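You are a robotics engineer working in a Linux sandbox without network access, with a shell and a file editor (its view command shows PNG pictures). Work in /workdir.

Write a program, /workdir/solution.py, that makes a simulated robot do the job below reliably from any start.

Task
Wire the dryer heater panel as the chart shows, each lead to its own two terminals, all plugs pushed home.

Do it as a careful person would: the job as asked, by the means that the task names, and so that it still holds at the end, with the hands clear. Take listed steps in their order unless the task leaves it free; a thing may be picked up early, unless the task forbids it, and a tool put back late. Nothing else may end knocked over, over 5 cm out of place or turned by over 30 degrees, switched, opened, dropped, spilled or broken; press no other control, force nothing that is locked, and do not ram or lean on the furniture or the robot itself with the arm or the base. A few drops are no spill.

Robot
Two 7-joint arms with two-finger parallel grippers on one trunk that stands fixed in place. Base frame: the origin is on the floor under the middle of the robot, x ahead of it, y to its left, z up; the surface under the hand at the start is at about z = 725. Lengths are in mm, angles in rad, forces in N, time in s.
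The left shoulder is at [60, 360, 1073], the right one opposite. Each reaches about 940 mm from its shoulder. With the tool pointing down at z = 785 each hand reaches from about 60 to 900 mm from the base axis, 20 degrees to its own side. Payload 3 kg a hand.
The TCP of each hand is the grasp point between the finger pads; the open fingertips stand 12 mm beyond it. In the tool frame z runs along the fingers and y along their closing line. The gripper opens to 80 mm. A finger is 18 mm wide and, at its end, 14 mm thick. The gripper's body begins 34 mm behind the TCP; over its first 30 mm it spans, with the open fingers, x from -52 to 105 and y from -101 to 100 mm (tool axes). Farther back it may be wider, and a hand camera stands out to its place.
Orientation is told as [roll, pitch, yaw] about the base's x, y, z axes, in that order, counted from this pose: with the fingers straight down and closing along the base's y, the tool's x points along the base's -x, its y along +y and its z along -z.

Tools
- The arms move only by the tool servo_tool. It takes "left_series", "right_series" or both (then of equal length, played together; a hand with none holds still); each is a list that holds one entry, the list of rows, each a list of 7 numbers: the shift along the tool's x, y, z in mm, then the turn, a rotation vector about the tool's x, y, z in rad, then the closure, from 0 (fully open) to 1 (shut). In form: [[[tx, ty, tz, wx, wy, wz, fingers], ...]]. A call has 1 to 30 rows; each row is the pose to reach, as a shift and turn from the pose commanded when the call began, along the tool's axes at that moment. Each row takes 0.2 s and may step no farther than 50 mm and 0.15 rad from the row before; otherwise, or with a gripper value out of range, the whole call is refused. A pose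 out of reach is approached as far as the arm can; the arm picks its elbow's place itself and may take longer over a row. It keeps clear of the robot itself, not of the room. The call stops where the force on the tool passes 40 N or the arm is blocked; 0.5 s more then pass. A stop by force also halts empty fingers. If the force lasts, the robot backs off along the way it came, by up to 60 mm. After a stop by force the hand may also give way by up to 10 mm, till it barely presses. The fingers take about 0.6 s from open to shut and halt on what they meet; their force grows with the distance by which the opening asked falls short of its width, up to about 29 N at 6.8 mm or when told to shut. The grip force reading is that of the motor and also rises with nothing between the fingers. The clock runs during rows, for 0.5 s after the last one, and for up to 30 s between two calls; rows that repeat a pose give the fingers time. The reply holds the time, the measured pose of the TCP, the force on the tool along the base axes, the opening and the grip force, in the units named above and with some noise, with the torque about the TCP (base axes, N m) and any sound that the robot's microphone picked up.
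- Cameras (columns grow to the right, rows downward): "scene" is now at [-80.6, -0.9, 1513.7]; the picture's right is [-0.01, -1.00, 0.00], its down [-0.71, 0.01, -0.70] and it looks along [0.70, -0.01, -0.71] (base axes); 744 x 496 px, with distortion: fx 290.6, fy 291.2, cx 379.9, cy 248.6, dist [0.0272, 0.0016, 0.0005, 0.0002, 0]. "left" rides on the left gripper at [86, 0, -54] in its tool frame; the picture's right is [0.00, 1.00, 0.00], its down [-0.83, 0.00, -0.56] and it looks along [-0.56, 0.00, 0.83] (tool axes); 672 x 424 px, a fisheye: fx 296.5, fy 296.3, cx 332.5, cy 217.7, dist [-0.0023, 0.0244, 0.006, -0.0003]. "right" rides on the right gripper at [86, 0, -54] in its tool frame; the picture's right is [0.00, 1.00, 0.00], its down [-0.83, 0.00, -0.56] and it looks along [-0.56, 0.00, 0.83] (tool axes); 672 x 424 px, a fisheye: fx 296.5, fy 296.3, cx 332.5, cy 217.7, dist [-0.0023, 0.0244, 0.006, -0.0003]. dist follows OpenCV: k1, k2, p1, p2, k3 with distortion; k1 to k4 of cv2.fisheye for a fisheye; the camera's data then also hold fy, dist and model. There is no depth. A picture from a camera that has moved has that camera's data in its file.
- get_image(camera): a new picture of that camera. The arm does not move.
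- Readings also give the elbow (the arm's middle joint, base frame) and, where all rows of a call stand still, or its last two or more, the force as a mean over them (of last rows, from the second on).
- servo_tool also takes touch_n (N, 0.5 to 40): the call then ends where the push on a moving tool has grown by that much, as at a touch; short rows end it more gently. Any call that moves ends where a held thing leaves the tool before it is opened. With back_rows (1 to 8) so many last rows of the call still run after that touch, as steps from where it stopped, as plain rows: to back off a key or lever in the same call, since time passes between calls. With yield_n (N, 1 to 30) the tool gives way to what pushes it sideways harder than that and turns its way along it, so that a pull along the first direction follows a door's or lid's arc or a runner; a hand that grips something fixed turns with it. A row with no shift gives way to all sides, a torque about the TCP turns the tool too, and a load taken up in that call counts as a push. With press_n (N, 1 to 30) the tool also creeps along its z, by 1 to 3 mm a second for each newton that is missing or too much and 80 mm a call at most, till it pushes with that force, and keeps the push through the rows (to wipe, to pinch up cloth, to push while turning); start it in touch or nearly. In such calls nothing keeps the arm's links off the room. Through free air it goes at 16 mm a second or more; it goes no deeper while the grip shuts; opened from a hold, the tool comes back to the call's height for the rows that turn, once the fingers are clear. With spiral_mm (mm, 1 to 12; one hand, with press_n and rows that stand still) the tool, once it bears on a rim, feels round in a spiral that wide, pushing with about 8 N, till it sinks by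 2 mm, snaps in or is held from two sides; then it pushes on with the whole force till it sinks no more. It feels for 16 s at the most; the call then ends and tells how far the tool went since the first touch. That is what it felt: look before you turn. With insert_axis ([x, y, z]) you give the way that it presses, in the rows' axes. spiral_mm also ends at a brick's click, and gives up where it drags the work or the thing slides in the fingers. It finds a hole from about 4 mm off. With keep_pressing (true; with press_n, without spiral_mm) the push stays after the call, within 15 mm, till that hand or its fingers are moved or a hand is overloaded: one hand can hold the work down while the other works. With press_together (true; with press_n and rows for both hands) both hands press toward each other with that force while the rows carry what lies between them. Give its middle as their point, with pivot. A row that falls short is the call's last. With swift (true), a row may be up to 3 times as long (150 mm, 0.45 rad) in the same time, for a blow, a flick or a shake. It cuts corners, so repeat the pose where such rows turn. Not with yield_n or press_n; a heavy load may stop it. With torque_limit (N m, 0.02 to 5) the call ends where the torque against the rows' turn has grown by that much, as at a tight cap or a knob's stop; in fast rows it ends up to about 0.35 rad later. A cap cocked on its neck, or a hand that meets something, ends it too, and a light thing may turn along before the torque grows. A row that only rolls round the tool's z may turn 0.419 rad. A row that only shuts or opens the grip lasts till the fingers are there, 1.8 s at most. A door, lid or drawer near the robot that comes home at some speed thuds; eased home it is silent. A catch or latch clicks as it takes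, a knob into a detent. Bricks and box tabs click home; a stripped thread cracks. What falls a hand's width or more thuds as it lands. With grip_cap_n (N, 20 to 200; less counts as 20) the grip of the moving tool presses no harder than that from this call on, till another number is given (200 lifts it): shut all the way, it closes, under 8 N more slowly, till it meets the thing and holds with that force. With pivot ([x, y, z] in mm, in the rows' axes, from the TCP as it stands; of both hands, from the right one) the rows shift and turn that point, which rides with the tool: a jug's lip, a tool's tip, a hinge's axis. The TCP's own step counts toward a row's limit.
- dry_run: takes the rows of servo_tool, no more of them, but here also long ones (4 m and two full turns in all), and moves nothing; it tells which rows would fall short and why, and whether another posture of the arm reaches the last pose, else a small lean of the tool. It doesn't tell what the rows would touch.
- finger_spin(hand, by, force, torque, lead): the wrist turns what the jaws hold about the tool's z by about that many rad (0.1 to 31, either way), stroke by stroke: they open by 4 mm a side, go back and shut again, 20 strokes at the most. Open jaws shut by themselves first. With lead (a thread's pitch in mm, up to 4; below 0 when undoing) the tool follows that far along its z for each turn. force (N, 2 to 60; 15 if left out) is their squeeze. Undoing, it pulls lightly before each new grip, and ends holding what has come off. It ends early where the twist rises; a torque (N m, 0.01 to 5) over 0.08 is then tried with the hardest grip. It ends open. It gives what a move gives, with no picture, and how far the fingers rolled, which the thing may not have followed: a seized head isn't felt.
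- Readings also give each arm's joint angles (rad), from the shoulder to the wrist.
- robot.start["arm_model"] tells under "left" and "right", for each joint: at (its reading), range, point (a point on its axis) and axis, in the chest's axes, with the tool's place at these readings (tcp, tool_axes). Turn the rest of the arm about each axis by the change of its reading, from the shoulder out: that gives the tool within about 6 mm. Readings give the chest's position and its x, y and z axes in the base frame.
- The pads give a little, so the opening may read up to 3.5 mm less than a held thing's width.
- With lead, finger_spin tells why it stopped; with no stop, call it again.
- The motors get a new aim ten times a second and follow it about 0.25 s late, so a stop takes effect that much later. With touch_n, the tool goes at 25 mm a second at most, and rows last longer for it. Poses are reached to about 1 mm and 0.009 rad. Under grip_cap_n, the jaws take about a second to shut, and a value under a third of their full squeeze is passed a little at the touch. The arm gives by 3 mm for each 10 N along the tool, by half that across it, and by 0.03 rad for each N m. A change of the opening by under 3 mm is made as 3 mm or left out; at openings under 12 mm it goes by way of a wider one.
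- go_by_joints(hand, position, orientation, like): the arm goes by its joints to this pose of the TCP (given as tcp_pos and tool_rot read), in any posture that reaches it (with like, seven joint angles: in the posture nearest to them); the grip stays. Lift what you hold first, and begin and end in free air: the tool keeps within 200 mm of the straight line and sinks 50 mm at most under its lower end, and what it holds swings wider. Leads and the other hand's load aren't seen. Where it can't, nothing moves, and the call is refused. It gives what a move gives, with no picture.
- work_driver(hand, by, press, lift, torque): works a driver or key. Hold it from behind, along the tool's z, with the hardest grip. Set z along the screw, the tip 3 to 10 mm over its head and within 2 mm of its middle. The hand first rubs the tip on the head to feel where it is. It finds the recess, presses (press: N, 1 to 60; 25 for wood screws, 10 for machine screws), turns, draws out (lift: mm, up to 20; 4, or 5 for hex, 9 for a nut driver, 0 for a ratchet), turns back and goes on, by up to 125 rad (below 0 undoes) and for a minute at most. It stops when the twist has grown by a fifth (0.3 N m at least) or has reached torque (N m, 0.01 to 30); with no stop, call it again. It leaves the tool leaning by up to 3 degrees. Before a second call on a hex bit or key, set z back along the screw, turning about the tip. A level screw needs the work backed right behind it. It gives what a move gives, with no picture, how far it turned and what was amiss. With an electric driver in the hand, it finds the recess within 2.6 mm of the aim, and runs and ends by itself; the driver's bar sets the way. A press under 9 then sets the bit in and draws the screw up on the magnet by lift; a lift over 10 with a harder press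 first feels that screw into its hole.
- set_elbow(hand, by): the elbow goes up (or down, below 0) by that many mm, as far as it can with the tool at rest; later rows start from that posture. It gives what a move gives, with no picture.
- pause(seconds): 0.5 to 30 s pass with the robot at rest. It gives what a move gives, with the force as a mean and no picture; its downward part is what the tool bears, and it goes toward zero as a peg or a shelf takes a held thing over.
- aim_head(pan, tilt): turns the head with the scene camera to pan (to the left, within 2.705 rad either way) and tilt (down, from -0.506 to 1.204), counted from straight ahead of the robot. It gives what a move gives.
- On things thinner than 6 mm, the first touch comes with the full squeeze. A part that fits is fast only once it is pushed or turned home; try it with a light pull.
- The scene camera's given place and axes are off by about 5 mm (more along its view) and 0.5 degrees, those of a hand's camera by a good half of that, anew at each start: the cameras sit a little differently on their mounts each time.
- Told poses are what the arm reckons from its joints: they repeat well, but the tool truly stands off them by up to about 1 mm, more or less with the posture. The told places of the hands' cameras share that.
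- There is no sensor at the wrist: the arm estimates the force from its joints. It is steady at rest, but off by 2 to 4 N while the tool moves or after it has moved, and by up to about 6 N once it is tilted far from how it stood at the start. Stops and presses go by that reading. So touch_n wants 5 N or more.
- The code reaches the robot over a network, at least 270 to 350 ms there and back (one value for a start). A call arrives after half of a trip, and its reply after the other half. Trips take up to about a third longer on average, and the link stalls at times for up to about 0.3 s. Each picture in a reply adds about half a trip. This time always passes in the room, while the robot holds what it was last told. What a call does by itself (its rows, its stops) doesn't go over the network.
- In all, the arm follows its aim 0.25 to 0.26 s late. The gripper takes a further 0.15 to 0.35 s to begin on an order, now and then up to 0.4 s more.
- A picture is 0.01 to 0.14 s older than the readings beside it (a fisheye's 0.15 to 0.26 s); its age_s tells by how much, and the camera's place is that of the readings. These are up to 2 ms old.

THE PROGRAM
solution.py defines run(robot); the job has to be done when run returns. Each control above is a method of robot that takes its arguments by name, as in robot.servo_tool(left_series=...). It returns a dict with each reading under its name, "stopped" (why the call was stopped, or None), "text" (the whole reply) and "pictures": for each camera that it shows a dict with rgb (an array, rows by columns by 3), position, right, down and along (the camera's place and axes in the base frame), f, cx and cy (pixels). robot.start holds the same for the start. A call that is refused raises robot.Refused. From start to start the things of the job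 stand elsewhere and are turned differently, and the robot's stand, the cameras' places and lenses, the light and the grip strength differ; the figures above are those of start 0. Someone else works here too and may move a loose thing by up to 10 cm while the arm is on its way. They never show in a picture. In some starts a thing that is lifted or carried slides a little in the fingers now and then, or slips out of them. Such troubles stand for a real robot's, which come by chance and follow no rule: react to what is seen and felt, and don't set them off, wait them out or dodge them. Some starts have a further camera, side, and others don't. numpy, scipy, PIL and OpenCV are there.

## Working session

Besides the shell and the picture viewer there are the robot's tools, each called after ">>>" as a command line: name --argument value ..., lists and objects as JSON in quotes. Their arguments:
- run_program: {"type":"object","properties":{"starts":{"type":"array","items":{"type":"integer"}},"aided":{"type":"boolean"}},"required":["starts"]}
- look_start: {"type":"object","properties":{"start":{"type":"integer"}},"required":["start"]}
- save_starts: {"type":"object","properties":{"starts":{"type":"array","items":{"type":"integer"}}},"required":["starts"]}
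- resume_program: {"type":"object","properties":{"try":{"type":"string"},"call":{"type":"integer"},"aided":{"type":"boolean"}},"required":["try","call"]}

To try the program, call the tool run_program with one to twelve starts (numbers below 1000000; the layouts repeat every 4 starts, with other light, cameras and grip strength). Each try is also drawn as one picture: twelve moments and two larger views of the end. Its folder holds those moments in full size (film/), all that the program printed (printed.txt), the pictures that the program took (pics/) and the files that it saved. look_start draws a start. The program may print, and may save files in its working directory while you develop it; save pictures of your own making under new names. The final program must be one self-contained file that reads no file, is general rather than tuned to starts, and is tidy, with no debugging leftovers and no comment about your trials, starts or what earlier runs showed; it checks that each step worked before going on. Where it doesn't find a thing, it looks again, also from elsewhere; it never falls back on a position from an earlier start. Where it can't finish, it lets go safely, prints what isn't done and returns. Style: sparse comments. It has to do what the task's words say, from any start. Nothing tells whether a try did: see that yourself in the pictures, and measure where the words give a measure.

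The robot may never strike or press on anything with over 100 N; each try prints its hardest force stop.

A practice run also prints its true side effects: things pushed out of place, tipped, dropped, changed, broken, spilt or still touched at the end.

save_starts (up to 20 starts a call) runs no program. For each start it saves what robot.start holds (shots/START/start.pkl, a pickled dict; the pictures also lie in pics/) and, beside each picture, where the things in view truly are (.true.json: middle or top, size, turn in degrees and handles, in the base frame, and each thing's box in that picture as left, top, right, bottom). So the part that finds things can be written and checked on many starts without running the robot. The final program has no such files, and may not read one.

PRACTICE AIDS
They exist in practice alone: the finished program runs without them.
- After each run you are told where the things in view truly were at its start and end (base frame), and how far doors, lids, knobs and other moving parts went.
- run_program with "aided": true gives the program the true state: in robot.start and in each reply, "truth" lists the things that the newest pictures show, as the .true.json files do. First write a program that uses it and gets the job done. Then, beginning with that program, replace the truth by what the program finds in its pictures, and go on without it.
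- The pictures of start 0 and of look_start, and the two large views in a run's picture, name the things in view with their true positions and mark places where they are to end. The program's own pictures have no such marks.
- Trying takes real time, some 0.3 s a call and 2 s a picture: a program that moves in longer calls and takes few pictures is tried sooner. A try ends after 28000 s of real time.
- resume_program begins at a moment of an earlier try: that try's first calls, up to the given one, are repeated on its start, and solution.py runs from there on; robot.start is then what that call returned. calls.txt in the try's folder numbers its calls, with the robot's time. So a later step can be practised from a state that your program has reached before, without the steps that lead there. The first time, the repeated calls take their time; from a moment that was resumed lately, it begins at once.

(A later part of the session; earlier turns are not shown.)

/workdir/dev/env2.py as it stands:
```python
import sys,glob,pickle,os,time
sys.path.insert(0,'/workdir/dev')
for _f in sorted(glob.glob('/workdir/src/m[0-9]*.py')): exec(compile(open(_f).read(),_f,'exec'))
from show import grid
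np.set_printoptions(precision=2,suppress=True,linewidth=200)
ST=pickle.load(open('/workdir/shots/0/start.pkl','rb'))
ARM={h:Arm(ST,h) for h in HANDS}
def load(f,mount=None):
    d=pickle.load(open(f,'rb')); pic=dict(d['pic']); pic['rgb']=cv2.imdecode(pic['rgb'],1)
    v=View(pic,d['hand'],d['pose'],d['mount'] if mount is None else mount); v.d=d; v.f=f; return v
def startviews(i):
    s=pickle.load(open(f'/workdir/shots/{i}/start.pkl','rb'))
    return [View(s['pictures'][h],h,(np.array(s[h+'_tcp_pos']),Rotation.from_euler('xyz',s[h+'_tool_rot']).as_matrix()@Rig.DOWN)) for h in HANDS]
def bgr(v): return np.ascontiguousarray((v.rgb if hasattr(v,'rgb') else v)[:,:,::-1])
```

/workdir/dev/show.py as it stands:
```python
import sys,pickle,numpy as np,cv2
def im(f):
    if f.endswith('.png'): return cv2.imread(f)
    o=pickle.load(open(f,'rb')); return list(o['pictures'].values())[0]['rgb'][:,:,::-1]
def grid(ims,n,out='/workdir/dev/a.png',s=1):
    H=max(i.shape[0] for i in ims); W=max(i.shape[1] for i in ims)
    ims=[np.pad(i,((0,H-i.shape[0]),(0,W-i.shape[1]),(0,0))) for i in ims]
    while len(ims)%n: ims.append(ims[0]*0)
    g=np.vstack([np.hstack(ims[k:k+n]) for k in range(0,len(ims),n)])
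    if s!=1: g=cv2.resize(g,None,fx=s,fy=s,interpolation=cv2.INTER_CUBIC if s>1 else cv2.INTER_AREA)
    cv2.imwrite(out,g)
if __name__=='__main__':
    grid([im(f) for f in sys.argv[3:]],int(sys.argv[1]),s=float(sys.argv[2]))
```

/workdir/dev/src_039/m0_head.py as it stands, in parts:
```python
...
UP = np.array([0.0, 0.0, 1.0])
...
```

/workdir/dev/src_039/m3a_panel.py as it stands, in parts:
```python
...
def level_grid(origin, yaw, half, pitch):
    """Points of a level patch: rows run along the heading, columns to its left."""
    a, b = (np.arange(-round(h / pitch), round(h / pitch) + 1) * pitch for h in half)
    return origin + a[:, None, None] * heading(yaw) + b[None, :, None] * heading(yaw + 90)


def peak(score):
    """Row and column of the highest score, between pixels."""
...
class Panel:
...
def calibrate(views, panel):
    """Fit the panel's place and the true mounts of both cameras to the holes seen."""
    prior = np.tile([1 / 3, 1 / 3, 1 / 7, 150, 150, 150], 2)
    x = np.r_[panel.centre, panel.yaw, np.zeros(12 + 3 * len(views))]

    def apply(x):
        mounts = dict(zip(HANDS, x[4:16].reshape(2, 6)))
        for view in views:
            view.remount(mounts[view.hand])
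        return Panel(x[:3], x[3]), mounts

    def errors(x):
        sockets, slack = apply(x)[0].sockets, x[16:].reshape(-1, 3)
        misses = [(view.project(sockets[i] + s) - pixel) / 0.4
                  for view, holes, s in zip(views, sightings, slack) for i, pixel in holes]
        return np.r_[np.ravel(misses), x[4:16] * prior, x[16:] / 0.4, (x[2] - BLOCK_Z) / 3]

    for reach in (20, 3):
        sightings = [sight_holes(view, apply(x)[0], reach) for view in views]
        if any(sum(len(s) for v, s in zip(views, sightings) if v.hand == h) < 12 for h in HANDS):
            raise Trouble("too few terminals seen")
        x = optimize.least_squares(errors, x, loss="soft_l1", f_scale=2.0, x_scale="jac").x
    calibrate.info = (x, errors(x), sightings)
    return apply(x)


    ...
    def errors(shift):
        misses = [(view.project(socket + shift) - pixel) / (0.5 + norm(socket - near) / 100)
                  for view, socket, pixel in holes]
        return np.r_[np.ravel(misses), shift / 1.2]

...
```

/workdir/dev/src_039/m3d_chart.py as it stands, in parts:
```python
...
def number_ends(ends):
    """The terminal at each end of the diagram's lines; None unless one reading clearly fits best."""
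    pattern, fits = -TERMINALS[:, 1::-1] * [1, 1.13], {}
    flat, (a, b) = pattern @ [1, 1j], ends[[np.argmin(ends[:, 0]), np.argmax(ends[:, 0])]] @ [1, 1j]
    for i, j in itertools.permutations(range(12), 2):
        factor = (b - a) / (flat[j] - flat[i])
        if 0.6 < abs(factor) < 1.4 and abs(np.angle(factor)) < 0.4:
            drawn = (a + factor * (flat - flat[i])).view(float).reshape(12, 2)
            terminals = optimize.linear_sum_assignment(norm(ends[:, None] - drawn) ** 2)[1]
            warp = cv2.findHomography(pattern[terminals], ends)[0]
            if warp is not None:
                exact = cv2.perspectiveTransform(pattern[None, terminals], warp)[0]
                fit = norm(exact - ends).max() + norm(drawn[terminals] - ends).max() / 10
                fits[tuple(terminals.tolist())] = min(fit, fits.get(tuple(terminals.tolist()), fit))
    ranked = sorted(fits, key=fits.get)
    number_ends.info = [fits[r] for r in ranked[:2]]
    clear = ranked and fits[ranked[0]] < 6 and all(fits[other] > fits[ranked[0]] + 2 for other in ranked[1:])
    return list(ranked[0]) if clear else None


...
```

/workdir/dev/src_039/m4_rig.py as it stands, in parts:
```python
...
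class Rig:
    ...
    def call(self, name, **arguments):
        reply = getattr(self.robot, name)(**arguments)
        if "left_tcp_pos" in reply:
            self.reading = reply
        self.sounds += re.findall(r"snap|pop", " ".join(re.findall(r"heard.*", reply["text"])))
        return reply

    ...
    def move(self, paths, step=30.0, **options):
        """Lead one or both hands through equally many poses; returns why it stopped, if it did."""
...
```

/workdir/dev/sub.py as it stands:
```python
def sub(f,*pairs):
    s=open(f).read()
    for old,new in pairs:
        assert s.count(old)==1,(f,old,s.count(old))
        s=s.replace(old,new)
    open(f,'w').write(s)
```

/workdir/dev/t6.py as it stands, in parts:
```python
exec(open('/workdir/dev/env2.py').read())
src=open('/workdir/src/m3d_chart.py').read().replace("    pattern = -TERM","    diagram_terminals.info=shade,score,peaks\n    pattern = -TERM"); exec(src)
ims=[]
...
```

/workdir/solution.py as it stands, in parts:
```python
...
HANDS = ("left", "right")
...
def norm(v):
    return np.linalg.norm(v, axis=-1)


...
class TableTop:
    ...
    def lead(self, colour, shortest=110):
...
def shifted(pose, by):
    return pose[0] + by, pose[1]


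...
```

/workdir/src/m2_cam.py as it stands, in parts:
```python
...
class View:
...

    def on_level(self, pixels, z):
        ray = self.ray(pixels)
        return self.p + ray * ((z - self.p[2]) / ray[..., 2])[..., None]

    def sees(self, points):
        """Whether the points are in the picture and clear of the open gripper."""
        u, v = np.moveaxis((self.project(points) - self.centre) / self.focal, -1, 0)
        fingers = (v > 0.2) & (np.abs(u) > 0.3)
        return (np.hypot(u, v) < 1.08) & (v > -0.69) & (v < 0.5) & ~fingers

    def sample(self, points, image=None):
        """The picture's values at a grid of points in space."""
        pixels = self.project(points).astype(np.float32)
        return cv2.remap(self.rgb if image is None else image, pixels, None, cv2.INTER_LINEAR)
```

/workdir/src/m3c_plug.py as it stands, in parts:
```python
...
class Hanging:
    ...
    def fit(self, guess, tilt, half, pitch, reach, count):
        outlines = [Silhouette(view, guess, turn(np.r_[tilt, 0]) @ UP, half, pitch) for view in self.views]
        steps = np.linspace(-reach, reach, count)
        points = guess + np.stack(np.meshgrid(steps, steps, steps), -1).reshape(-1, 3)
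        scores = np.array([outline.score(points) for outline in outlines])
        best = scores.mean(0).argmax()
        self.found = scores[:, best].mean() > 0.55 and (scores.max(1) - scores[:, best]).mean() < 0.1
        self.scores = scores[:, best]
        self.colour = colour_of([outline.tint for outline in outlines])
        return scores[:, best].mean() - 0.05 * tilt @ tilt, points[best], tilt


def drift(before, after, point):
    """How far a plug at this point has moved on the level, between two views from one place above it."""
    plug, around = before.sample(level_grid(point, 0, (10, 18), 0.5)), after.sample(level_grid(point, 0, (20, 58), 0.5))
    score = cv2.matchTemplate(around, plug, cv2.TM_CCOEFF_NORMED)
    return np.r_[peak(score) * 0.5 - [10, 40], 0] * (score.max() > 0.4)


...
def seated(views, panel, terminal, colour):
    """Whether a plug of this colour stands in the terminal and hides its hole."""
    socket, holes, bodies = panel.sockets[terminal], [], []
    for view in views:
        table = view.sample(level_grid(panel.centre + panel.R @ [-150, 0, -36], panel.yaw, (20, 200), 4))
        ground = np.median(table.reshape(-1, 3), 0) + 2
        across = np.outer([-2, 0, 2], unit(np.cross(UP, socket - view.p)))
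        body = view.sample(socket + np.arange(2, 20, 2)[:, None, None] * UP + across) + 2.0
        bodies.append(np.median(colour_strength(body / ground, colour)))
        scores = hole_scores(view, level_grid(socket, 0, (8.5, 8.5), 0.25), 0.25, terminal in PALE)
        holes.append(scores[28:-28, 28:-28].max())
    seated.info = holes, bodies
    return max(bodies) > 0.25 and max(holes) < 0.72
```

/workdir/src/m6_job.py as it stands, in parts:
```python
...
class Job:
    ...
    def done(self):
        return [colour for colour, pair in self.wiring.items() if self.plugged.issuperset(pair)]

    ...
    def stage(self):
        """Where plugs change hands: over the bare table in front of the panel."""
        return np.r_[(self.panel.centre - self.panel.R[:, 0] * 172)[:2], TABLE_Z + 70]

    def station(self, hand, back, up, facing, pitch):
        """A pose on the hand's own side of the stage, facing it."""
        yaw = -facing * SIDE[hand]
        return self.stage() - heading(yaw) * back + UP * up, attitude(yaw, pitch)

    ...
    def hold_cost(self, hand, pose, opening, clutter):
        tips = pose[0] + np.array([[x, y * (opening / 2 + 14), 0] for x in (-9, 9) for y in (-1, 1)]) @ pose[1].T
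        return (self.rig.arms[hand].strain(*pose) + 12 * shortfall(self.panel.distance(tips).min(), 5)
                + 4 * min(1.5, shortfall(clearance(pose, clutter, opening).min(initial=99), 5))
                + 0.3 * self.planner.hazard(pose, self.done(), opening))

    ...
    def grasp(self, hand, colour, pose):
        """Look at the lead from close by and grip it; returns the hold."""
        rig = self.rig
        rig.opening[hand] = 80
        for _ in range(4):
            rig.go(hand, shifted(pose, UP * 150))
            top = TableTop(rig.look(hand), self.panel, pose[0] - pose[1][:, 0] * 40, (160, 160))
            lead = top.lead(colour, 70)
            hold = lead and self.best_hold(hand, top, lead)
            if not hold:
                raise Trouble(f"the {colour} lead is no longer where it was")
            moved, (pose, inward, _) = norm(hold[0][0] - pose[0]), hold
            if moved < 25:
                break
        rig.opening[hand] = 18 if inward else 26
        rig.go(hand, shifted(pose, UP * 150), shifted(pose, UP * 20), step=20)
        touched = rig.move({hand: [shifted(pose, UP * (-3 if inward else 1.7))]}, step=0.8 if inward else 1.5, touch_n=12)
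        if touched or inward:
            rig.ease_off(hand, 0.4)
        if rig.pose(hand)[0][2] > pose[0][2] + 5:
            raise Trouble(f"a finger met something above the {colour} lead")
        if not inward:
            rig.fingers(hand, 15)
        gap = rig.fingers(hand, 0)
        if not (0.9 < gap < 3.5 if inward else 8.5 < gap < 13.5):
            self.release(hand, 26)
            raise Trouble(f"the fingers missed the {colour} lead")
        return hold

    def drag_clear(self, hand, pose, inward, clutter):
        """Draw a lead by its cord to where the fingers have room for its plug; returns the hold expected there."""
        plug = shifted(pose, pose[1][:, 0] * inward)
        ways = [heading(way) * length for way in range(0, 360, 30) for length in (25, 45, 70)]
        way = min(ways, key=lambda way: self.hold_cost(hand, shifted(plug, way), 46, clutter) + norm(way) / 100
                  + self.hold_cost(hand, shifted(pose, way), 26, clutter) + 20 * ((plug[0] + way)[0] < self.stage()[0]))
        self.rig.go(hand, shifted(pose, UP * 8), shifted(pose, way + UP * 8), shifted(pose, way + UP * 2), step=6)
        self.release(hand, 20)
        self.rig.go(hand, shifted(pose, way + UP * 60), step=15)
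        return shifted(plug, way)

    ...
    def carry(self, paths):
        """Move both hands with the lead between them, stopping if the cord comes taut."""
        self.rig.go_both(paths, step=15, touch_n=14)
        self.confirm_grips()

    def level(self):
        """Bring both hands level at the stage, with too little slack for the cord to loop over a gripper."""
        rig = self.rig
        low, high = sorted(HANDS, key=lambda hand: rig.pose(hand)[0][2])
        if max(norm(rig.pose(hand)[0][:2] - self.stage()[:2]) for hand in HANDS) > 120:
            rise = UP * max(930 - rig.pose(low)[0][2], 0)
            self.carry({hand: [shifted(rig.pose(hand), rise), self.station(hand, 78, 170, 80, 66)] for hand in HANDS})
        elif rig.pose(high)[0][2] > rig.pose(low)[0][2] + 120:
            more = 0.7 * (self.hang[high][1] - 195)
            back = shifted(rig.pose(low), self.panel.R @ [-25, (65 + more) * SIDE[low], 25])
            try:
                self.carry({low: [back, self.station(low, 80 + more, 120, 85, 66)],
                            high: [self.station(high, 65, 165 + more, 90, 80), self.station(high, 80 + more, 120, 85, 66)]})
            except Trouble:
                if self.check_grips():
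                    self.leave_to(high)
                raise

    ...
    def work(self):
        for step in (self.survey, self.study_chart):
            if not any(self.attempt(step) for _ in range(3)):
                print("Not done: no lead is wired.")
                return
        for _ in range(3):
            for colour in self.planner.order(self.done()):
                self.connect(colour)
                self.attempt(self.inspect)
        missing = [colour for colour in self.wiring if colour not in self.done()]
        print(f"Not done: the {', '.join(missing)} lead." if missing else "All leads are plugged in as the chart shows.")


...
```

```bash
cd /workdir; ls runs/050_start63 | grep -E "v04[01]"; cat > /tmp/t.py <<'EOF'
exec(open('/workdir/dev/env2.py').read())
import re
rows=[];ims=[]
for d in sorted(glob.glob('runs/045_*')+glob.glob('runs/049_*')+glob.glob('runs/050_*')):
    F=sorted(glob.glob(d+'/v*.pkl')); txt=open(d+'/log.txt').read()
    hang={int(m[1]):np.array(m[2].split(),float) for m in re.finditer(r'hang (\d+) \w+ \[([^\]]*)\]',txt)}
    c=np.array(re.search(r'\[([^\]]*)\] \{',txt)[1].split(),float); stage=np.r_[c[0]-172,c[1],795]
    for i,f in enumerate(F):
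        if 'reach_for' in f and ('locate' in F[i-1] or 'present' in F[i-1]):
            b,a=load(F[i-1]),load(f); n=int(os.path.basename(F[i-1])[1:5])
            p=stage+UP*40 if 'present' in F[i-1] else stage+hang[n]
            plug, around = b.sample(level_grid(p, 0, (10, 18), 0.5)), a.sample(level_grid(p, 0, (20, 58), 0.5))
            s=cv2.matchTemplate(around, plug, cv2.TM_CCOEFF_NORMED)
            near=s[:,56:105]; rows.append((d[5:],n,b.d['note'],s.max(),near.max(),peak(s)[1]*.5-40,peak(near)[1]*.5-12))
            if abs(rows[-1][5])>15: ims.append(np.hstack([b.sample(level_grid(p, 0, (20, 58), 0.5)),around]))
for r in rows:
    if abs(r[5])>4 or r[3]<0.55: print(*r[:3],np.array(r[3:]))
print(len(rows),np.percentile([r[3] for r in rows],[0,5,25,50]))
cv2.imwrite('dev/a.png',cv2.resize(bgr(np.vstack(ims)),None,fx=2,fy=2))
EOF
python3 /tmp/t.py
```

```text
v0402_right_locate.pkl
v0405_right_locate.pkl
v0408_right_locate.pkl
v0409_left_locate.pkl
v0417_left_reach_for.pkl
045_start51 619 red [0.81 0.81 9.57 9.57]
045_start51 655 red [ 0.86  0.86 10.03 10.03]
045_start51 683 red [ 0.82  0.82 10.58 10.58]
045_start51 781 red [ 0.98  0.98 -4.51 -4.51]
045_start51 816 red [ 0.98  0.98 -4.93 -4.93]
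045_start51 848 red [ 0.98  0.98 -4.97 -4.97]
049_start57 507 blue [  0.62   0.6  -20.7  -12.  ]
049_start57 538 blue [  0.65   0.54 -29.3  -12.  ]
050_start57 939 yellow [0.7  0.7  4.44 4.44]
050_start60 1014 yellow [0.43 0.43 2.62 2.62]
050_start63 409 white [  0.41   0.36 -27.98  12.  ]
235 [0.41 0.66 0.86 0.93]
```

View /workdir/dev/a.png

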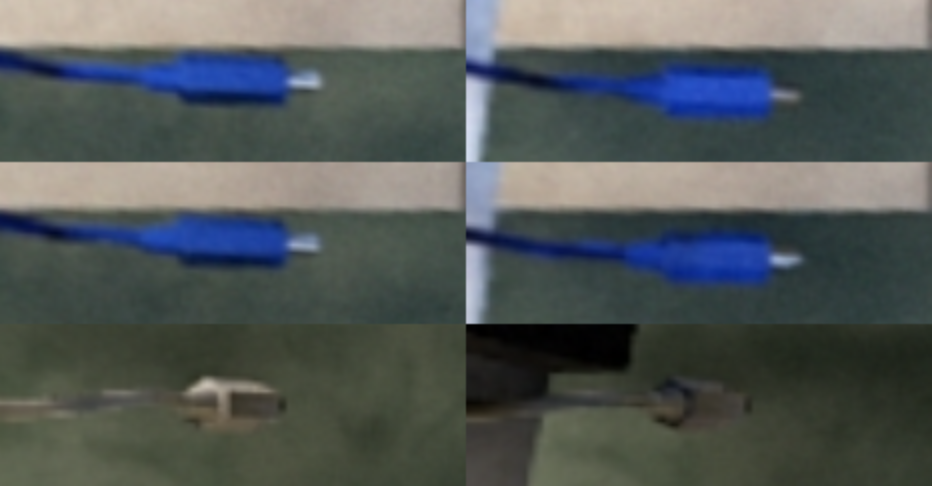

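```bash
cd /workdir; cat > /tmp/e.py <<'EOF'
exec(open('dev/sub.py').read())
sub('src/m3c_plug.py',
('''    plug, around = before.sample(level_grid(point, 0, (10, 18), 0.5)), after.sample(level_grid(point, 0, (20, 58), 0.5))
    score = cv2.matchTemplate(around, plug, cv2.TM_CCOEFF_NORMED)
    return np.r_[peak(score) * 0.5 - [10, 40], 0] * (score.max() > 0.4)
''','''    plug = before.sample(level_grid(point, 0, (10, 18), 0.5))
    around = after.sample(level_grid(point, 0, (20, 58), 0.5))
    score = cv2.matchTemplate(around, plug, cv2.TM_CCOEFF_NORMED)
    return np.r_[peak(score) * 0.5 - [10, 40], 0] * (score.max() > 0.5)
'''),
('        self.scores = scores[:, best]\n','        self.scores = scores[:, best]  # dev\n'),
('    seated.info = holes, bodies\n','    seated.info = holes, bodies  # dev\n'))
sub('src/m3a_panel.py',('    calibrate.info = (x, errors(x), sightings)\n',''))
sub('src/m3d_chart.py',('    number_ends.info = [fits[r] for r in ranked[:2]]\n',''))
sub('src/m6_job.py',
('''        touched = rig.move({hand: [shifted(pose, UP * (-3 if inward else 1.7))]}, step=0.8 if inward else 1.5, touch_n=12)
''','''        depth, step = (-3, 0.8) if inward else (1.7, 1.5)
        touched = rig.move({hand: [shifted(pose, UP * depth)]}, step=step, touch_n=12)
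'''),
('''        way = min(ways, key=lambda way: self.hold_cost(hand, shifted(plug, way), 46, clutter) + norm(way) / 100
                  + self.hold_cost(hand, shifted(pose, way), 26, clutter) + 20 * ((plug[0] + way)[0] < self.stage()[0]))
''','''        way = min(ways, key=lambda way: self.hold_cost(hand, shifted(plug, way), 46, clutter) + norm(way) / 100
                  + self.hold_cost(hand, shifted(pose, way), 26, clutter)
                  + 20 * ((plug[0] + way)[0] < self.stage()[0]))
'''),
('''            try:
                self.carry({low: [back, self.station(low, 80 + more, 120, 85, 66)],
                            high: [self.station(high, 65, 165 + more, 90, 80), self.station(high, 80 + more, 120, 85, 66)]})
''','''            ends = {hand: self.station(hand, 80 + more, 120, 85, 66) for hand in HANDS}
            try:
                self.carry({low: [back, ends[low]], high: [self.station(high, 65, 165 + more, 90, 80), ends[high]]})
'''),
('''        missing = [colour for colour in self.wiring if colour not in self.done()]
        print(f"Not done: the {', '.join(missing)} lead." if missing else "All leads are plugged in as the chart shows.")
''','''        missing = ", ".join(colour for colour in self.wiring if colour not in self.done())
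        print(f"Not done: the {missing} lead." if missing else "All leads are plugged in as the chart shows.")
'''))
sub('src/m4_rig.py',('re.findall(r"snap|pop",','re.findall("snap",'))
EOF
python3 /tmp/e.py; cat > build.sh <<'EOF'
#!/bin/bash
cd /workdir
if [ $# = 0 ]; then cat src/m[0-9]*.py | grep -v '  # dev$' | sed -e :a -e '/^\n*$/{$d;N;ba' -e '}' > solution.py; else cat src/m[0-9]*.py "$@" > solution.py; fi
python3 -m py_compile solution.py && wc -l solution.py
EOF
./build.sh; awk 'length>120{print FILENAME":"FNR": "length}' solution.py; python3 -m pyflakes solution.py 2>&1 | head; python3 - <<'EOF'
import ast,re,collections
s=open('/workdir/solution.py').read(); t=ast.parse(s)
names=[n.name for n in ast.walk(t) if isinstance(n,(ast.FunctionDef,ast.ClassDef))]+[n.attr for n in ast.walk(t) if isinstance(n,ast.Attribute) and isinstance(n.ctx,ast.Store)]+[n.id for n in ast.walk(t) if isinstance(n,ast.Name) and isinstance(n.ctx,ast.Store)]
print([n for n in set(names) if len(re.findall(r'\b'+n+r'\b',s))<2])
for f in ast.walk(t):
    if isinstance(f,ast.FunctionDef):
        st={n.id for n in ast.walk(f) if isinstance(n,ast.Name) and isinstance(n.ctx,ast.Store)}|{a.arg for a in f.args.args}
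        ld={n.id for n in ast.walk(f) if isinstance(n,ast.Name) and isinstance(n.ctx,ast.Load)}
        if st-ld-{'_','self'}: print(f.name,st-ld)
EOF
grep -n "#" solution.py | grep -v "# ---"; tail -5 solution.py
```

```text
1432 solution.py
python3.13: No module named pyflakes
['on_level']
186:        self.ground = None  # the same picture without the thing that is looked for, if there is one
888:# Where the pin feels for the hole: (ahead, left) of the place sighted, from the middle outward.
900:        self.hang = {}  # for each hand that holds the lead: how far ahead and below its free end hangs
901:        self.upright = {}  # for each hand that holds a plug ready for plugging in: its angle to the fingers
1170:            rig.lower_elbow(hand, 1260)  # turns the bulge of this forearm away from the other hand
        print(f"Not done: the {missing} lead." if missing else "All leads are plugged in as the chart shows.")


def run(robot):
    Job(robot).work()
```

```bash
cd /workdir; cat > /tmp/e.py <<'EOF'
exec(open('dev/sub.py').read())
sub('src/m2_cam.py',('''    def on_level(self, pixels, z):
        ray = self.ray(pixels)
        return self.p + ray * ((z - self.p[2]) / ray[..., 2])[..., None]

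''',''))
EOF
python3 /tmp/e.py; ./build.sh; grep -n "\.ray(\|def ray" solution.py; grep -n "truth\|open(\|pickle\|import os" solution.py
```

```text
1428 solution.py
199:    def ray(self, pixels):
```

```bash
cd /workdir; cat > /tmp/e.py <<'EOF'
exec(open('dev/sub.py').read())
s=open('src/m2_cam.py').read(); a=s.index('    def ray(self'); b=s.index('    def sees(self')
open('src/m2_cam.py','w').write(s[:a]+s[b:])
EOF
python3 /tmp/e.py; ./build.sh; python3 - <<'EOF'
import ast,re
s=open('/workdir/solution.py').read(); t=ast.parse(s)
used={n.attr for n in ast.walk(t) if isinstance(n,ast.Attribute) and isinstance(n.ctx,ast.Load)}|{n.id for n in ast.walk(t) if isinstance(n,ast.Name) and isinstance(n.ctx,ast.Load)}
defs={n.name for n in ast.walk(t) if isinstance(n,(ast.FunctionDef,ast.ClassDef))}|{n.attr for n in ast.walk(t) if isinstance(n,ast.Attribute) and isinstance(n.ctx,ast.Store)}|{a.asname or a.name for n in ast.walk(t) if isinstance(n,(ast.Import,ast.ImportFrom)) for a in n.names}|{n.id for n in ast.walk(t) if isinstance(n,ast.Name) and isinstance(n.ctx,ast.Store)}
print(defs-used)
EOF
cp -r src dev/src_051; md5sum solution.py
```

```text
1421 solution.py
{'_', 'run', '__init__'}
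f955339a3949040e63c6cf38bda51246  solution.py
```

>>> run_program --starts '[200,201,202,203,204,205,206,207,208,209,210,211]'

```text
start 200: the program ran to its end; ended at 1631 s after 815 calls; force stops 2, the hardest at 40 N; side effects: none; picture: runs/051_start200/film.png
truly, at the start (base frame, mm): red lead middle [766.0, -244.0, 728.0]; red plug middle [640.0, -283.0, 730.0], turned -173.0 degrees; red plug middle [882.0, -177.0, 730.0], turned -150.0 degrees; orange lead middle [742.0, 393.0, 728.0]; orange plug middle [609.0, 413.0, 730.0], turned 178.0 degrees; orange plug middle [875.0, 374.0, 730.0], turned 164.0 degrees; yellow lead middle [787.0, 302.0, 728.0]; yellow plug middle [652.0, 296.0, 730.0], turned -171.0 degrees; yellow plug middle [921.0, 309.0, 730.0], turned 176.0 degrees; blue lead middle [694.0, 272.0, 728.0]; blue plug middle [559.0, 267.0, 730.0], turned -170.0 degrees; blue plug middle [828.0, 278.0, 730.0], turned 177.0 degrees; purple lead middle [790.0, -241.0, 729.0]; purple plug middle [658.0, -212.0, 730.0], turned 160.0 degrees; purple plug middle [923.0, -261.0, 730.0], turned -174.0 degrees; white lead middle [792.0, -363.0, 728.0]
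truly, at the end (base frame, mm): red lead middle [706.0, 87.0, 791.0]; red plug middle [690.0, 160.0, 772.0], turned 45.0 degrees; red plug middle [691.0, 49.0, 773.0], turned 153.0 degrees; orange lead middle [752.0, -27.0, 823.0]; orange plug middle [690.0, 11.0, 772.0], turned 29.0 degrees; orange plug middle [790.0, -101.0, 772.0], turned -72.0 degrees; yellow lead middle [747.0, -108.0, 821.0]; yellow plug middle [690.0, -139.0, 772.0], turned 24.0 degrees; yellow plug middle [790.0, -139.0, 772.0], turned -93.0 degrees; blue lead middle [741.0, -35.0, 822.0]; blue plug middle [690.0, -101.0, 772.0], turned -52.0 degrees; blue plug middle [790.0, 11.0, 772.0], turned -103.0 degrees; purple lead middle [790.0, 96.0, 842.0]; purple plug middle [790.0, 49.0, 772.0], turned 87.0 degrees; purple plug middle [790.0, 160.0, 773.0], turned 64.0 degrees; white lead middle [746.0, 176.0, 829.0]
All leads are plugged in as the chart shows.

start 201: the program ran to its end; ended at 1623 s after 797 calls; force stops 0; side effects: none; picture: runs/051_start201/film.png
truly, at the start (base frame, mm): red lead middle [771.0, -229.0, 729.0]; red plug middle [646.0, -280.0, 730.0], turned -166.0 degrees; red plug middle [895.0, -177.0, 730.0], turned -156.0 degrees; orange lead middle [770.0, 429.0, 728.0]; orange plug middle [636.0, 444.0, 730.0], turned -180.0 degrees; orange plug middle [904.0, 416.0, 730.0], turned 167.0 degrees; yellow lead middle [689.0, 289.0, 728.0]; yellow plug middle [554.0, 296.0, 730.0], turned -177.0 degrees; yellow plug middle [823.0, 283.0, 730.0], turned 170.0 degrees; blue lead middle [754.0, 327.0, 728.0]; blue plug middle [619.0, 333.0, 730.0], turned -175.0 degrees; blue plug middle [889.0, 323.0, 730.0], turned 172.0 degrees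; purple lead middle [765.0, -235.0, 728.0]; purple plug middle [632.0, -218.0, 730.0], turned -171.0 degrees; purple plug middle [898.0, -251.0, 730.0], turned 172.0 degrees; white lead middle [678.0, -359.0, 728.0]
truly, at the end (base frame, mm): red lead middle [703.0, 87.0, 791.0]; red plug middle [690.0, 161.0, 772.0], turned 40.0 degrees; red plug middle [690.0, 49.0, 772.0], turned 154.0 degrees; orange lead middle [749.0, -28.0, 827.0]; orange plug middle [690.0, 11.0, 772.0], turned 29.0 degrees; orange plug middle [790.0, -101.0, 773.0], turned -67.0 degrees; yellow lead middle [748.0, -106.0, 820.0]; yellow plug middle [690.0, -139.0, 772.0], turned 27.0 degrees; yellow plug middle [790.0, -139.0, 772.0], turned -91.0 degrees; blue lead middle [742.0, -41.0, 828.0]; blue plug middle [690.0, -101.0, 772.0], turned -37.0 degrees; blue plug middle [790.0, 11.0, 772.0], turned -101.0 degrees; purple lead middle [793.0, 97.0, 841.0]; purple plug middle [790.0, 48.0, 772.0], turned 77.0 degrees; purple plug middle [790.0, 160.0, 772.0], turned 74.0 degrees; white lead middle [744.0, 175.0, 832.0]
All leads are plugged in as the chart shows.

start 202: the program ran to its end; ended at 1687 s after 819 calls; force stops 1, the hardest at 40 N; side effects: none; picture: runs/051_start202/film.png
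truly, at the start (base frame, mm): red lead middle [756.0, -323.0, 729.0]; red plug middle [631.0, -273.0, 730.0], turned 160.0 degrees; red plug middle [883.0, -367.0, 730.0], turned 164.0 degrees; orange lead middle [797.0, 425.0, 728.0]; orange plug middle [662.0, 429.0, 730.0], turned -175.0 degrees; orange plug middle [932.0, 421.0, 730.0], turned 171.0 degrees; yellow lead middle [703.0, 267.0, 728.0]; yellow plug middle [570.0, 246.0, 730.0], turned -165.0 degrees; yellow plug middle [836.0, 288.0, 730.0], turned -178.0 degrees; blue lead middle [772.0, 308.0, 728.0]; blue plug middle [638.0, 325.0, 730.0], turned -180.0 degrees; blue plug middle [906.0, 292.0, 730.0], turned 167.0 degrees; purple lead middle [679.0, -211.0, 728.0]; purple plug middle [548.0, -180.0, 730.0], turned 173.0 degrees; purple plug middle [811.0, -241.0, 730.0], turned 160.0 degrees; white lead middle [773.0, -304.0, 728.0]
truly, at the end (base frame, mm): red lead middle [700.0, 87.0, 791.0]; red plug middle [690.0, 161.0, 772.0], turned 36.0 degrees; red plug middle [690.0, 49.0, 772.0], turned 151.0 degrees; orange lead middle [757.0, -29.0, 826.0]; orange plug middle [691.0, 11.0, 773.0], turned 4.0 degrees; orange plug middle [790.0, -101.0, 772.0], turned -75.0 degrees; yellow lead middle [742.0, -110.0, 826.0]; yellow plug middle [690.0, -139.0, 772.0], turned 31.0 degrees; yellow plug middle [790.0, -139.0, 772.0], turned -90.0 degrees; blue lead middle [744.0, -45.0, 826.0]; blue plug middle [690.0, -101.0, 772.0], turned -47.0 degrees; blue plug middle [790.0, 11.0, 772.0], turned -126.0 degrees; purple lead middle [794.0, 98.0, 841.0]; purple plug middle [790.0, 49.0, 772.0], turned 84.0 degrees; purple plug middle [790.0, 161.0, 772.0], turned 78.0 degrees; white lead middle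 [747.0, 174.0, 831.0]
All leads are plugged in as the chart shows.

start 203: the program ran to its end; ended at 1593 s after 762 calls; force stops 0; side effects: none; picture: runs/051_start203/film.png
truly, at the start (base frame, mm): red lead middle [679.0, -275.0, 728.0]; red plug middle [545.0, -266.0, 730.0], turned -177.0 degrees; red plug middle [814.0, -281.0, 730.0], turned 172.0 degrees; orange lead middle [766.0, 412.0, 728.0]; orange plug middle [635.0, 443.0, 730.0], turned 173.0 degrees; orange plug middle [898.0, 383.0, 730.0], turned 160.0 degrees; yellow lead middle [751.0, 272.0, 728.0]; yellow plug middle [620.0, 303.0, 730.0], turned 173.0 degrees; yellow plug middle [882.0, 241.0, 730.0], turned 159.0 degrees; blue lead middle [695.0, 376.0, 728.0]; blue plug middle [572.0, 431.0, 730.0], turned 164.0 degrees; blue plug middle [819.0, 323.0, 730.0], turned 151.0 degrees; purple lead middle [735.0, -226.0, 728.0]; purple plug middle [601.0, -219.0, 730.0], turned -176.0 degrees; purple plug middle [870.0, -232.0, 730.0], turned 170.0 degrees; white lead middle [707.0, -358.0, 728.0]
truly, at the end (base frame, mm): red lead middle [704.0, 89.0, 790.0]; red plug middle [690.0, 161.0, 772.0], turned 59.0 degrees; red plug middle [690.0, 49.0, 772.0], turned 150.0 degrees; orange lead middle [753.0, -27.0, 826.0]; orange plug middle [690.0, 11.0, 772.0], turned 34.0 degrees; orange plug middle [790.0, -101.0, 773.0], turned -71.0 degrees; yellow lead middle [746.0, -105.0, 819.0]; yellow plug middle [690.0, -139.0, 772.0], turned 31.0 degrees; yellow plug middle [790.0, -139.0, 773.0], turned -91.0 degrees; blue lead middle [741.0, -35.0, 825.0]; blue plug middle [690.0, -101.0, 772.0], turned -39.0 degrees; blue plug middle [790.0, 11.0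, 772.0], turned -100.0 degrees; purple lead middle [791.0, 99.0, 841.0]; purple plug middle [790.0, 49.0, 772.0], turned 76.0 degrees; purple plug middle [790.0, 161.0, 772.0], turned 61.0 degrees; white lead middle [745.0, 177.0, 833.0]
All leads are plugged in as the chart shows.

start 204: the program ran to its end; ended at 1631 s after 788 calls; force stops 0; side effects: none; picture: runs/051_start204/film.png
truly, at the start (base frame, mm): red lead middle [766.0, -243.0, 728.0]; red plug middle [640.0, -283.0, 730.0], turned -173.0 degrees; red plug middle [883.0, -176.0, 730.0], turned -150.0 degrees; orange lead middle [742.0, 393.0, 728.0]; orange plug middle [609.0, 413.0, 730.0], turned 178.0 degrees; orange plug middle [875.0, 375.0, 730.0], turned 164.0 degrees; yellow lead middle [787.0, 302.0, 728.0]; yellow plug middle [652.0, 296.0, 730.0], turned -171.0 degrees; yellow plug middle [921.0, 310.0, 730.0], turned 176.0 degrees; blue lead middle [693.0, 272.0, 728.0]; blue plug middle [559.0, 267.0, 730.0], turned -170.0 degrees; blue plug middle [828.0, 278.0, 730.0], turned 177.0 degrees; purple lead middle [790.0, -241.0, 729.0]; purple plug middle [658.0, -212.0, 730.0], turned 160.0 degrees; purple plug middle [923.0, -261.0, 730.0], turned -174.0 degrees; white lead middle [792.0, -363.0, 728.0]
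truly, at the end (base frame, mm): red lead middle [703.0, 87.0, 791.0]; red plug middle [690.0, 161.0, 772.0], turned 34.0 degrees; red plug middle [691.0, 49.0, 772.0], turned 153.0 degrees; orange lead middle [755.0, -28.0, 825.0]; orange plug middle [690.0, 11.0, 772.0], turned 23.0 degrees; orange plug middle [790.0, -101.0, 772.0], turned -67.0 degrees; yellow lead middle [749.0, -108.0, 821.0]; yellow plug middle [690.0, -139.0, 772.0], turned 17.0 degrees; yellow plug middle [790.0, -139.0, 772.0], turned -92.0 degrees; blue lead middle [742.0, -43.0, 827.0]; blue plug middle [690.0, -101.0, 772.0], turned -50.0 degrees; blue plug middle [790.0, 11.0, 772.0], turned -97.0 degrees; purple lead middle [791.0, 98.0, 842.0]; purple plug middle [790.0, 49.0, 774.0], turned 73.0 degrees; purple plug middle [790.0, 160.0, 773.0], turned 63.0 degrees; white lead middle [745.0, 176.0, 832.0]
All leads are plugged in as the chart shows.

start 205: the program ran to its end; ended at 1656 s after 777 calls; force stops 0; side effects: none; picture: runs/051_start205/film.png
truly, at the start (base frame, mm): red lead middle [771.0, -229.0, 729.0]; red plug middle [646.0, -280.0, 730.0], turned -166.0 degrees; red plug middle [895.0, -177.0, 730.0], turned -156.0 degrees; orange lead middle [770.0, 429.0, 728.0]; orange plug middle [636.0, 444.0, 730.0], turned -180.0 degrees; orange plug middle [904.0, 416.0, 730.0], turned 167.0 degrees; yellow lead middle [689.0, 289.0, 728.0]; yellow plug middle [554.0, 296.0, 730.0], turned -177.0 degrees; yellow plug middle [823.0, 283.0, 730.0], turned 170.0 degrees; blue lead middle [754.0, 327.0, 728.0]; blue plug middle [619.0, 333.0, 730.0], turned -175.0 degrees; blue plug middle [889.0, 323.0, 730.0], turned 172.0 degrees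; purple lead middle [765.0, -235.0, 728.0]; purple plug middle [632.0, -218.0, 730.0], turned -171.0 degrees; purple plug middle [898.0, -251.0, 730.0], turned 172.0 degrees; white lead middle [678.0, -359.0, 728.0]
truly, at the end (base frame, mm): red lead middle [703.0, 87.0, 791.0]; red plug middle [690.0, 161.0, 772.0], turned 56.0 degrees; red plug middle [690.0, 49.0, 772.0], turned 150.0 degrees; orange lead middle [755.0, -28.0, 826.0]; orange plug middle [691.0, 11.0, 773.0], turned 31.0 degrees; orange plug middle [790.0, -101.0, 772.0], turned -72.0 degrees; yellow lead middle [749.0, -106.0, 820.0]; yellow plug middle [691.0, -139.0, 773.0], turned 19.0 degrees; yellow plug middle [790.0, -139.0, 772.0], turned -90.0 degrees; blue lead middle [742.0, -37.0, 826.0]; blue plug middle [690.0, -101.0, 772.0], turned -31.0 degrees; blue plug middle [790.0, 11.0, 772.0], turned -103.0 degrees; purple lead middle [791.0, 102.0, 842.0]; purple plug middle [790.0, 49.0, 772.0], turned 76.0 degrees; purple plug middle [790.0, 161.0, 772.0], turned 62.0 degrees; white lead middle [747.0, 175.0, 833.0]
All leads are plugged in as the chart shows.

start 206: the program ran to its end; ended at 1583 s after 768 calls; force stops 0; side effects: none; picture: runs/051_start206/film.png
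truly, at the start (base frame, mm): red lead middle [756.0, -323.0, 729.0]; red plug middle [631.0, -273.0, 730.0], turned 160.0 degrees; red plug middle [883.0, -367.0, 730.0], turned 164.0 degrees; orange lead middle [797.0, 425.0, 728.0]; orange plug middle [662.0, 429.0, 730.0], turned -175.0 degrees; orange plug middle [932.0, 421.0, 730.0], turned 171.0 degrees; yellow lead middle [703.0, 267.0, 728.0]; yellow plug middle [570.0, 246.0, 730.0], turned -165.0 degrees; yellow plug middle [836.0, 288.0, 730.0], turned -178.0 degrees; blue lead middle [772.0, 308.0, 728.0]; blue plug middle [638.0, 325.0, 730.0], turned -180.0 degrees; blue plug middle [906.0, 292.0, 730.0], turned 167.0 degrees; purple lead middle [679.0, -211.0, 728.0]; purple plug middle [548.0, -180.0, 730.0], turned 173.0 degrees; purple plug middle [811.0, -241.0, 730.0], turned 160.0 degrees; white lead middle [773.0, -304.0, 728.0]
truly, at the end (base frame, mm): red lead middle [705.0, 89.0, 791.0]; red plug middle [690.0, 161.0, 772.0], turned 38.0 degrees; red plug middle [690.0, 49.0, 772.0], turned 164.0 degrees; orange lead middle [748.0, -31.0, 827.0]; orange plug middle [689.0, 10.0, 773.0], turned 28.0 degrees; orange plug middle [790.0, -101.0, 772.0], turned -71.0 degrees; yellow lead middle [743.0, -111.0, 827.0]; yellow plug middle [690.0, -139.0, 772.0], turned 28.0 degrees; yellow plug middle [790.0, -139.0, 772.0], turned -88.0 degrees; blue lead middle [742.0, -44.0, 826.0]; blue plug middle [690.0, -101.0, 772.0], turned -46.0 degrees; blue plug middle [790.0, 11.0, 772.0], turned -103.0 degrees; purple lead middle [795.0, 97.0, 842.0]; purple plug middle [790.0, 49.0, 772.0], turned 75.0 degrees; purple plug middle [790.0, 160.0, 773.0], turned 70.0 degrees; white lead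 middle [747.0, 173.0, 831.0]
All leads are plugged in as the chart shows.

start 207: the program ran to its end; ended at 1610 s after 765 calls; force stops 0; side effects: none; picture: runs/051_start207/film.png
truly, at the start (base frame, mm): red lead middle [679.0, -275.0, 728.0]; red plug middle [545.0, -266.0, 730.0], turned -177.0 degrees; red plug middle [814.0, -281.0, 730.0], turned 172.0 degrees; orange lead middle [766.0, 412.0, 728.0]; orange plug middle [635.0, 443.0, 730.0], turned 173.0 degrees; orange plug middle [898.0, 383.0, 730.0], turned 160.0 degrees; yellow lead middle [751.0, 272.0, 728.0]; yellow plug middle [620.0, 303.0, 730.0], turned 173.0 degrees; yellow plug middle [882.0, 241.0, 730.0], turned 159.0 degrees; blue lead middle [695.0, 376.0, 728.0]; blue plug middle [572.0, 431.0, 730.0], turned 164.0 degrees; blue plug middle [819.0, 323.0, 730.0], turned 151.0 degrees; purple lead middle [735.0, -226.0, 728.0]; purple plug middle [601.0, -219.0, 730.0], turned -176.0 degrees; purple plug middle [870.0, -232.0, 730.0], turned 170.0 degrees; white lead middle [707.0, -358.0, 728.0]
truly, at the end (base frame, mm): red lead middle [702.0, 86.0, 791.0]; red plug middle [690.0, 161.0, 772.0], turned 34.0 degrees; red plug middle [690.0, 49.0, 772.0], turned 153.0 degrees; orange lead middle [751.0, -28.0, 823.0]; orange plug middle [690.0, 11.0, 772.0], turned 26.0 degrees; orange plug middle [790.0, -101.0, 772.0], turned -67.0 degrees; yellow lead middle [747.0, -108.0, 820.0]; yellow plug middle [690.0, -139.0, 772.0], turned 32.0 degrees; yellow plug middle [790.0, -140.0, 773.0], turned -89.0 degrees; blue lead middle [741.0, -34.0, 822.0]; blue plug middle [690.0, -101.0, 772.0], turned -43.0 degrees; blue plug middle [790.0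, 11.0, 772.0], turned -98.0 degrees; purple lead middle [794.0, 97.0, 842.0]; purple plug middle [790.0, 49.0, 772.0], turned 71.0 degrees; purple plug middle [790.0, 160.0, 773.0], turned 72.0 degrees; white lead middle [745.0, 174.0, 831.0]
All leads are plugged in as the chart shows.

start 208: the program ran to its end; ended at 1647 s after 789 calls; force stops 0; side effects: none; picture: runs/051_start208/film.png
truly, at the start (base frame, mm): red lead middle [766.0, -244.0, 728.0]; red plug middle [640.0, -283.0, 730.0], turned -173.0 degrees; red plug middle [882.0, -177.0, 730.0], turned -150.0 degrees; orange lead middle [742.0, 393.0, 728.0]; orange plug middle [609.0, 413.0, 730.0], turned 178.0 degrees; orange plug middle [875.0, 374.0, 730.0], turned 164.0 degrees; yellow lead middle [787.0, 302.0, 728.0]; yellow plug middle [652.0, 296.0, 730.0], turned -171.0 degrees; yellow plug middle [921.0, 309.0, 730.0], turned 176.0 degrees; blue lead middle [694.0, 272.0, 728.0]; blue plug middle [559.0, 267.0, 730.0], turned -170.0 degrees; blue plug middle [828.0, 278.0, 730.0], turned 177.0 degrees; purple lead middle [790.0, -241.0, 729.0]; purple plug middle [658.0, -212.0, 730.0], turned 160.0 degrees; purple plug middle [923.0, -261.0, 730.0], turned -174.0 degrees; white lead middle [792.0, -363.0, 728.0]
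truly, at the end (base frame, mm): red lead middle [709.0, 88.0, 795.0]; red plug middle [690.0, 161.0, 772.0], turned 56.0 degrees; red plug middle [690.0, 49.0, 772.0], turned 163.0 degrees; orange lead middle [749.0, -29.0, 826.0]; orange plug middle [689.0, 10.0, 773.0], turned 23.0 degrees; orange plug middle [790.0, -101.0, 772.0], turned -70.0 degrees; yellow lead middle [743.0, -109.0, 823.0]; yellow plug middle [690.0, -139.0, 772.0], turned 31.0 degrees; yellow plug middle [790.0, -139.0, 772.0], turned -96.0 degrees; blue lead middle [742.0, -40.0, 826.0]; blue plug middle [690.0, -101.0, 772.0], turned -51.0 degrees; blue plug middle [790.0, 11.0, 772.0], turned -99.0 degrees; purple lead middle [792.0, 98.0, 841.0]; purple plug middle [790.0, 49.0, 772.0], turned 84.0 degrees; purple plug middle [790.0, 161.0, 772.0], turned 71.0 degrees; white lead middle [748.0, 175.0, 829.0]
All leads are plugged in as the chart shows.

start 209: the program ran to its end; ended at 1679 s after 823 calls; force stops 0; side effects: none; picture: runs/051_start209/film.png
truly, at the start (base frame, mm): red lead middle [771.0, -229.0, 729.0]; red plug middle [646.0, -280.0, 730.0], turned -166.0 degrees; red plug middle [895.0, -177.0, 730.0], turned -156.0 degrees; orange lead middle [770.0, 429.0, 728.0]; orange plug middle [636.0, 444.0, 730.0], turned -180.0 degrees; orange plug middle [904.0, 416.0, 730.0], turned 167.0 degrees; yellow lead middle [689.0, 289.0, 728.0]; yellow plug middle [554.0, 296.0, 730.0], turned -177.0 degrees; yellow plug middle [823.0, 283.0, 730.0], turned 170.0 degrees; blue lead middle [754.0, 327.0, 728.0]; blue plug middle [619.0, 333.0, 730.0], turned -175.0 degrees; blue plug middle [889.0, 323.0, 730.0], turned 172.0 degrees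; purple lead middle [765.0, -235.0, 728.0]; purple plug middle [632.0, -218.0, 730.0], turned -171.0 degrees; purple plug middle [898.0, -251.0, 730.0], turned 172.0 degrees; white lead middle [678.0, -359.0, 728.0]
truly, at the end (base frame, mm): red lead middle [705.0, 87.0, 791.0]; red plug middle [690.0, 161.0, 773.0], turned 42.0 degrees; red plug middle [691.0, 49.0, 773.0], turned 153.0 degrees; orange lead middle [750.0, -29.0, 825.0]; orange plug middle [690.0, 11.0, 772.0], turned 29.0 degrees; orange plug middle [790.0, -101.0, 772.0], turned -71.0 degrees; yellow lead middle [745.0, -108.0, 822.0]; yellow plug middle [691.0, -139.0, 773.0], turned 25.0 degrees; yellow plug middle [790.0, -139.0, 772.0], turned -91.0 degrees; blue lead middle [742.0, -41.0, 825.0]; blue plug middle [690.0, -101.0, 772.0], turned -51.0 degrees; blue plug middle [790.0, 11.0, 773.0], turned -101.0 degrees; purple lead middle [789.0, 97.0, 841.0]; purple plug middle [790.0, 49.0, 773.0], turned 81.0 degrees; purple plug middle [790.0, 161.0, 772.0], turned 61.0 degrees; white lead middle [747.0, 176.0, 829.0]
All leads are plugged in as the chart shows.

start 210: the program ran to its end; ended at 1612 s after 804 calls; force stops 0; side effects: none; picture: runs/051_start210/film.png
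truly, at the start (base frame, mm): red lead middle [756.0, -323.0, 729.0]; red plug middle [631.0, -273.0, 730.0], turned 160.0 degrees; red plug middle [883.0, -367.0, 730.0], turned 164.0 degrees; orange lead middle [797.0, 425.0, 728.0]; orange plug middle [662.0, 429.0, 730.0], turned -175.0 degrees; orange plug middle [932.0, 421.0, 730.0], turned 171.0 degrees; yellow lead middle [703.0, 267.0, 728.0]; yellow plug middle [570.0, 246.0, 730.0], turned -165.0 degrees; yellow plug middle [836.0, 289.0, 730.0], turned -178.0 degrees; blue lead middle [772.0, 308.0, 728.0]; blue plug middle [638.0, 325.0, 730.0], turned -180.0 degrees; blue plug middle [906.0, 292.0, 730.0], turned 167.0 degrees; purple lead middle [679.0, -211.0, 728.0]; purple plug middle [548.0, -180.0, 730.0], turned 173.0 degrees; purple plug middle [811.0, -241.0, 730.0], turned 160.0 degrees; white lead middle [773.0, -304.0, 728.0]
truly, at the end (base frame, mm): red lead middle [706.0, 88.0, 793.0]; red plug middle [690.0, 161.0, 772.0], turned 57.0 degrees; red plug middle [690.0, 49.0, 772.0], turned 150.0 degrees; orange lead middle [756.0, -31.0, 827.0]; orange plug middle [690.0, 11.0, 772.0], turned 14.0 degrees; orange plug middle [790.0, -101.0, 772.0], turned -80.0 degrees; yellow lead middle [745.0, -111.0, 829.0]; yellow plug middle [691.0, -139.0, 773.0], turned 27.0 degrees; yellow plug middle [790.0, -139.0, 772.0], turned -87.0 degrees; blue lead middle [744.0, -47.0, 829.0]; blue plug middle [690.0, -101.0, 772.0], turned -35.0 degrees; blue plug middle [790.0, 11.0, 772.0], turned -101.0 degrees; purple lead middle [791.0, 100.0, 842.0]; purple plug middle [790.0, 49.0, 772.0], turned 80.0 degrees; purple plug middle [790.0, 161.0, 772.0], turned 62.0 degrees; white lead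 middle [747.0, 176.0, 831.0]
All leads are plugged in as the chart shows.

start 211: the program ran to its end; ended at 1716 s after 807 calls; force stops 1, the hardest at 40 N; side effects: none; picture: runs/051_start211/film.png
truly, at the start (base frame, mm): red lead middle [679.0, -275.0, 728.0]; red plug middle [545.0, -266.0, 730.0], turned -177.0 degrees; red plug middle [814.0, -281.0, 730.0], turned 172.0 degrees; orange lead middle [766.0, 412.0, 728.0]; orange plug middle [635.0, 443.0, 730.0], turned 173.0 degrees; orange plug middle [898.0, 383.0, 730.0], turned 160.0 degrees; yellow lead middle [751.0, 272.0, 728.0]; yellow plug middle [620.0, 303.0, 730.0], turned 173.0 degrees; yellow plug middle [882.0, 241.0, 730.0], turned 159.0 degrees; blue lead middle [695.0, 376.0, 728.0]; blue plug middle [572.0, 431.0, 730.0], turned 164.0 degrees; blue plug middle [819.0, 323.0, 730.0], turned 151.0 degrees; purple lead middle [735.0, -226.0, 728.0]; purple plug middle [601.0, -219.0, 730.0], turned -176.0 degrees; purple plug middle [870.0, -232.0, 730.0], turned 170.0 degrees; white lead middle [707.0, -358.0, 728.0]
truly, at the end (base frame, mm): red lead middle [706.0, 90.0, 791.0]; red plug middle [690.0, 161.0, 772.0], turned 33.0 degrees; red plug middle [691.0, 49.0, 773.0], turned 175.0 degrees; orange lead middle [758.0, -29.0, 825.0]; orange plug middle [691.0, 11.0, 773.0], turned 4.0 degrees; orange plug middle [790.0, -101.0, 772.0], turned -69.0 degrees; yellow lead middle [741.0, -111.0, 822.0]; yellow plug middle [690.0, -139.0, 772.0], turned -1.0 degrees; yellow plug middle [790.0, -139.0, 772.0], turned -84.0 degrees; blue lead middle [742.0, -48.0, 828.0]; blue plug middle [690.0, -101.0, 772.0], turned -66.0 degrees; blue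 plug middle [790.0, 11.0, 772.0], turned -102.0 degrees; purple lead middle [790.0, 98.0, 841.0]; purple plug middle [790.0, 48.0, 772.0], turned 76.0 degrees; purple plug middle [790.0, 161.0, 772.0], turned 63.0 degrees; white lead middle [747.0, 176.0, 831.0]
All leads are plugged in as the chart shows.
```

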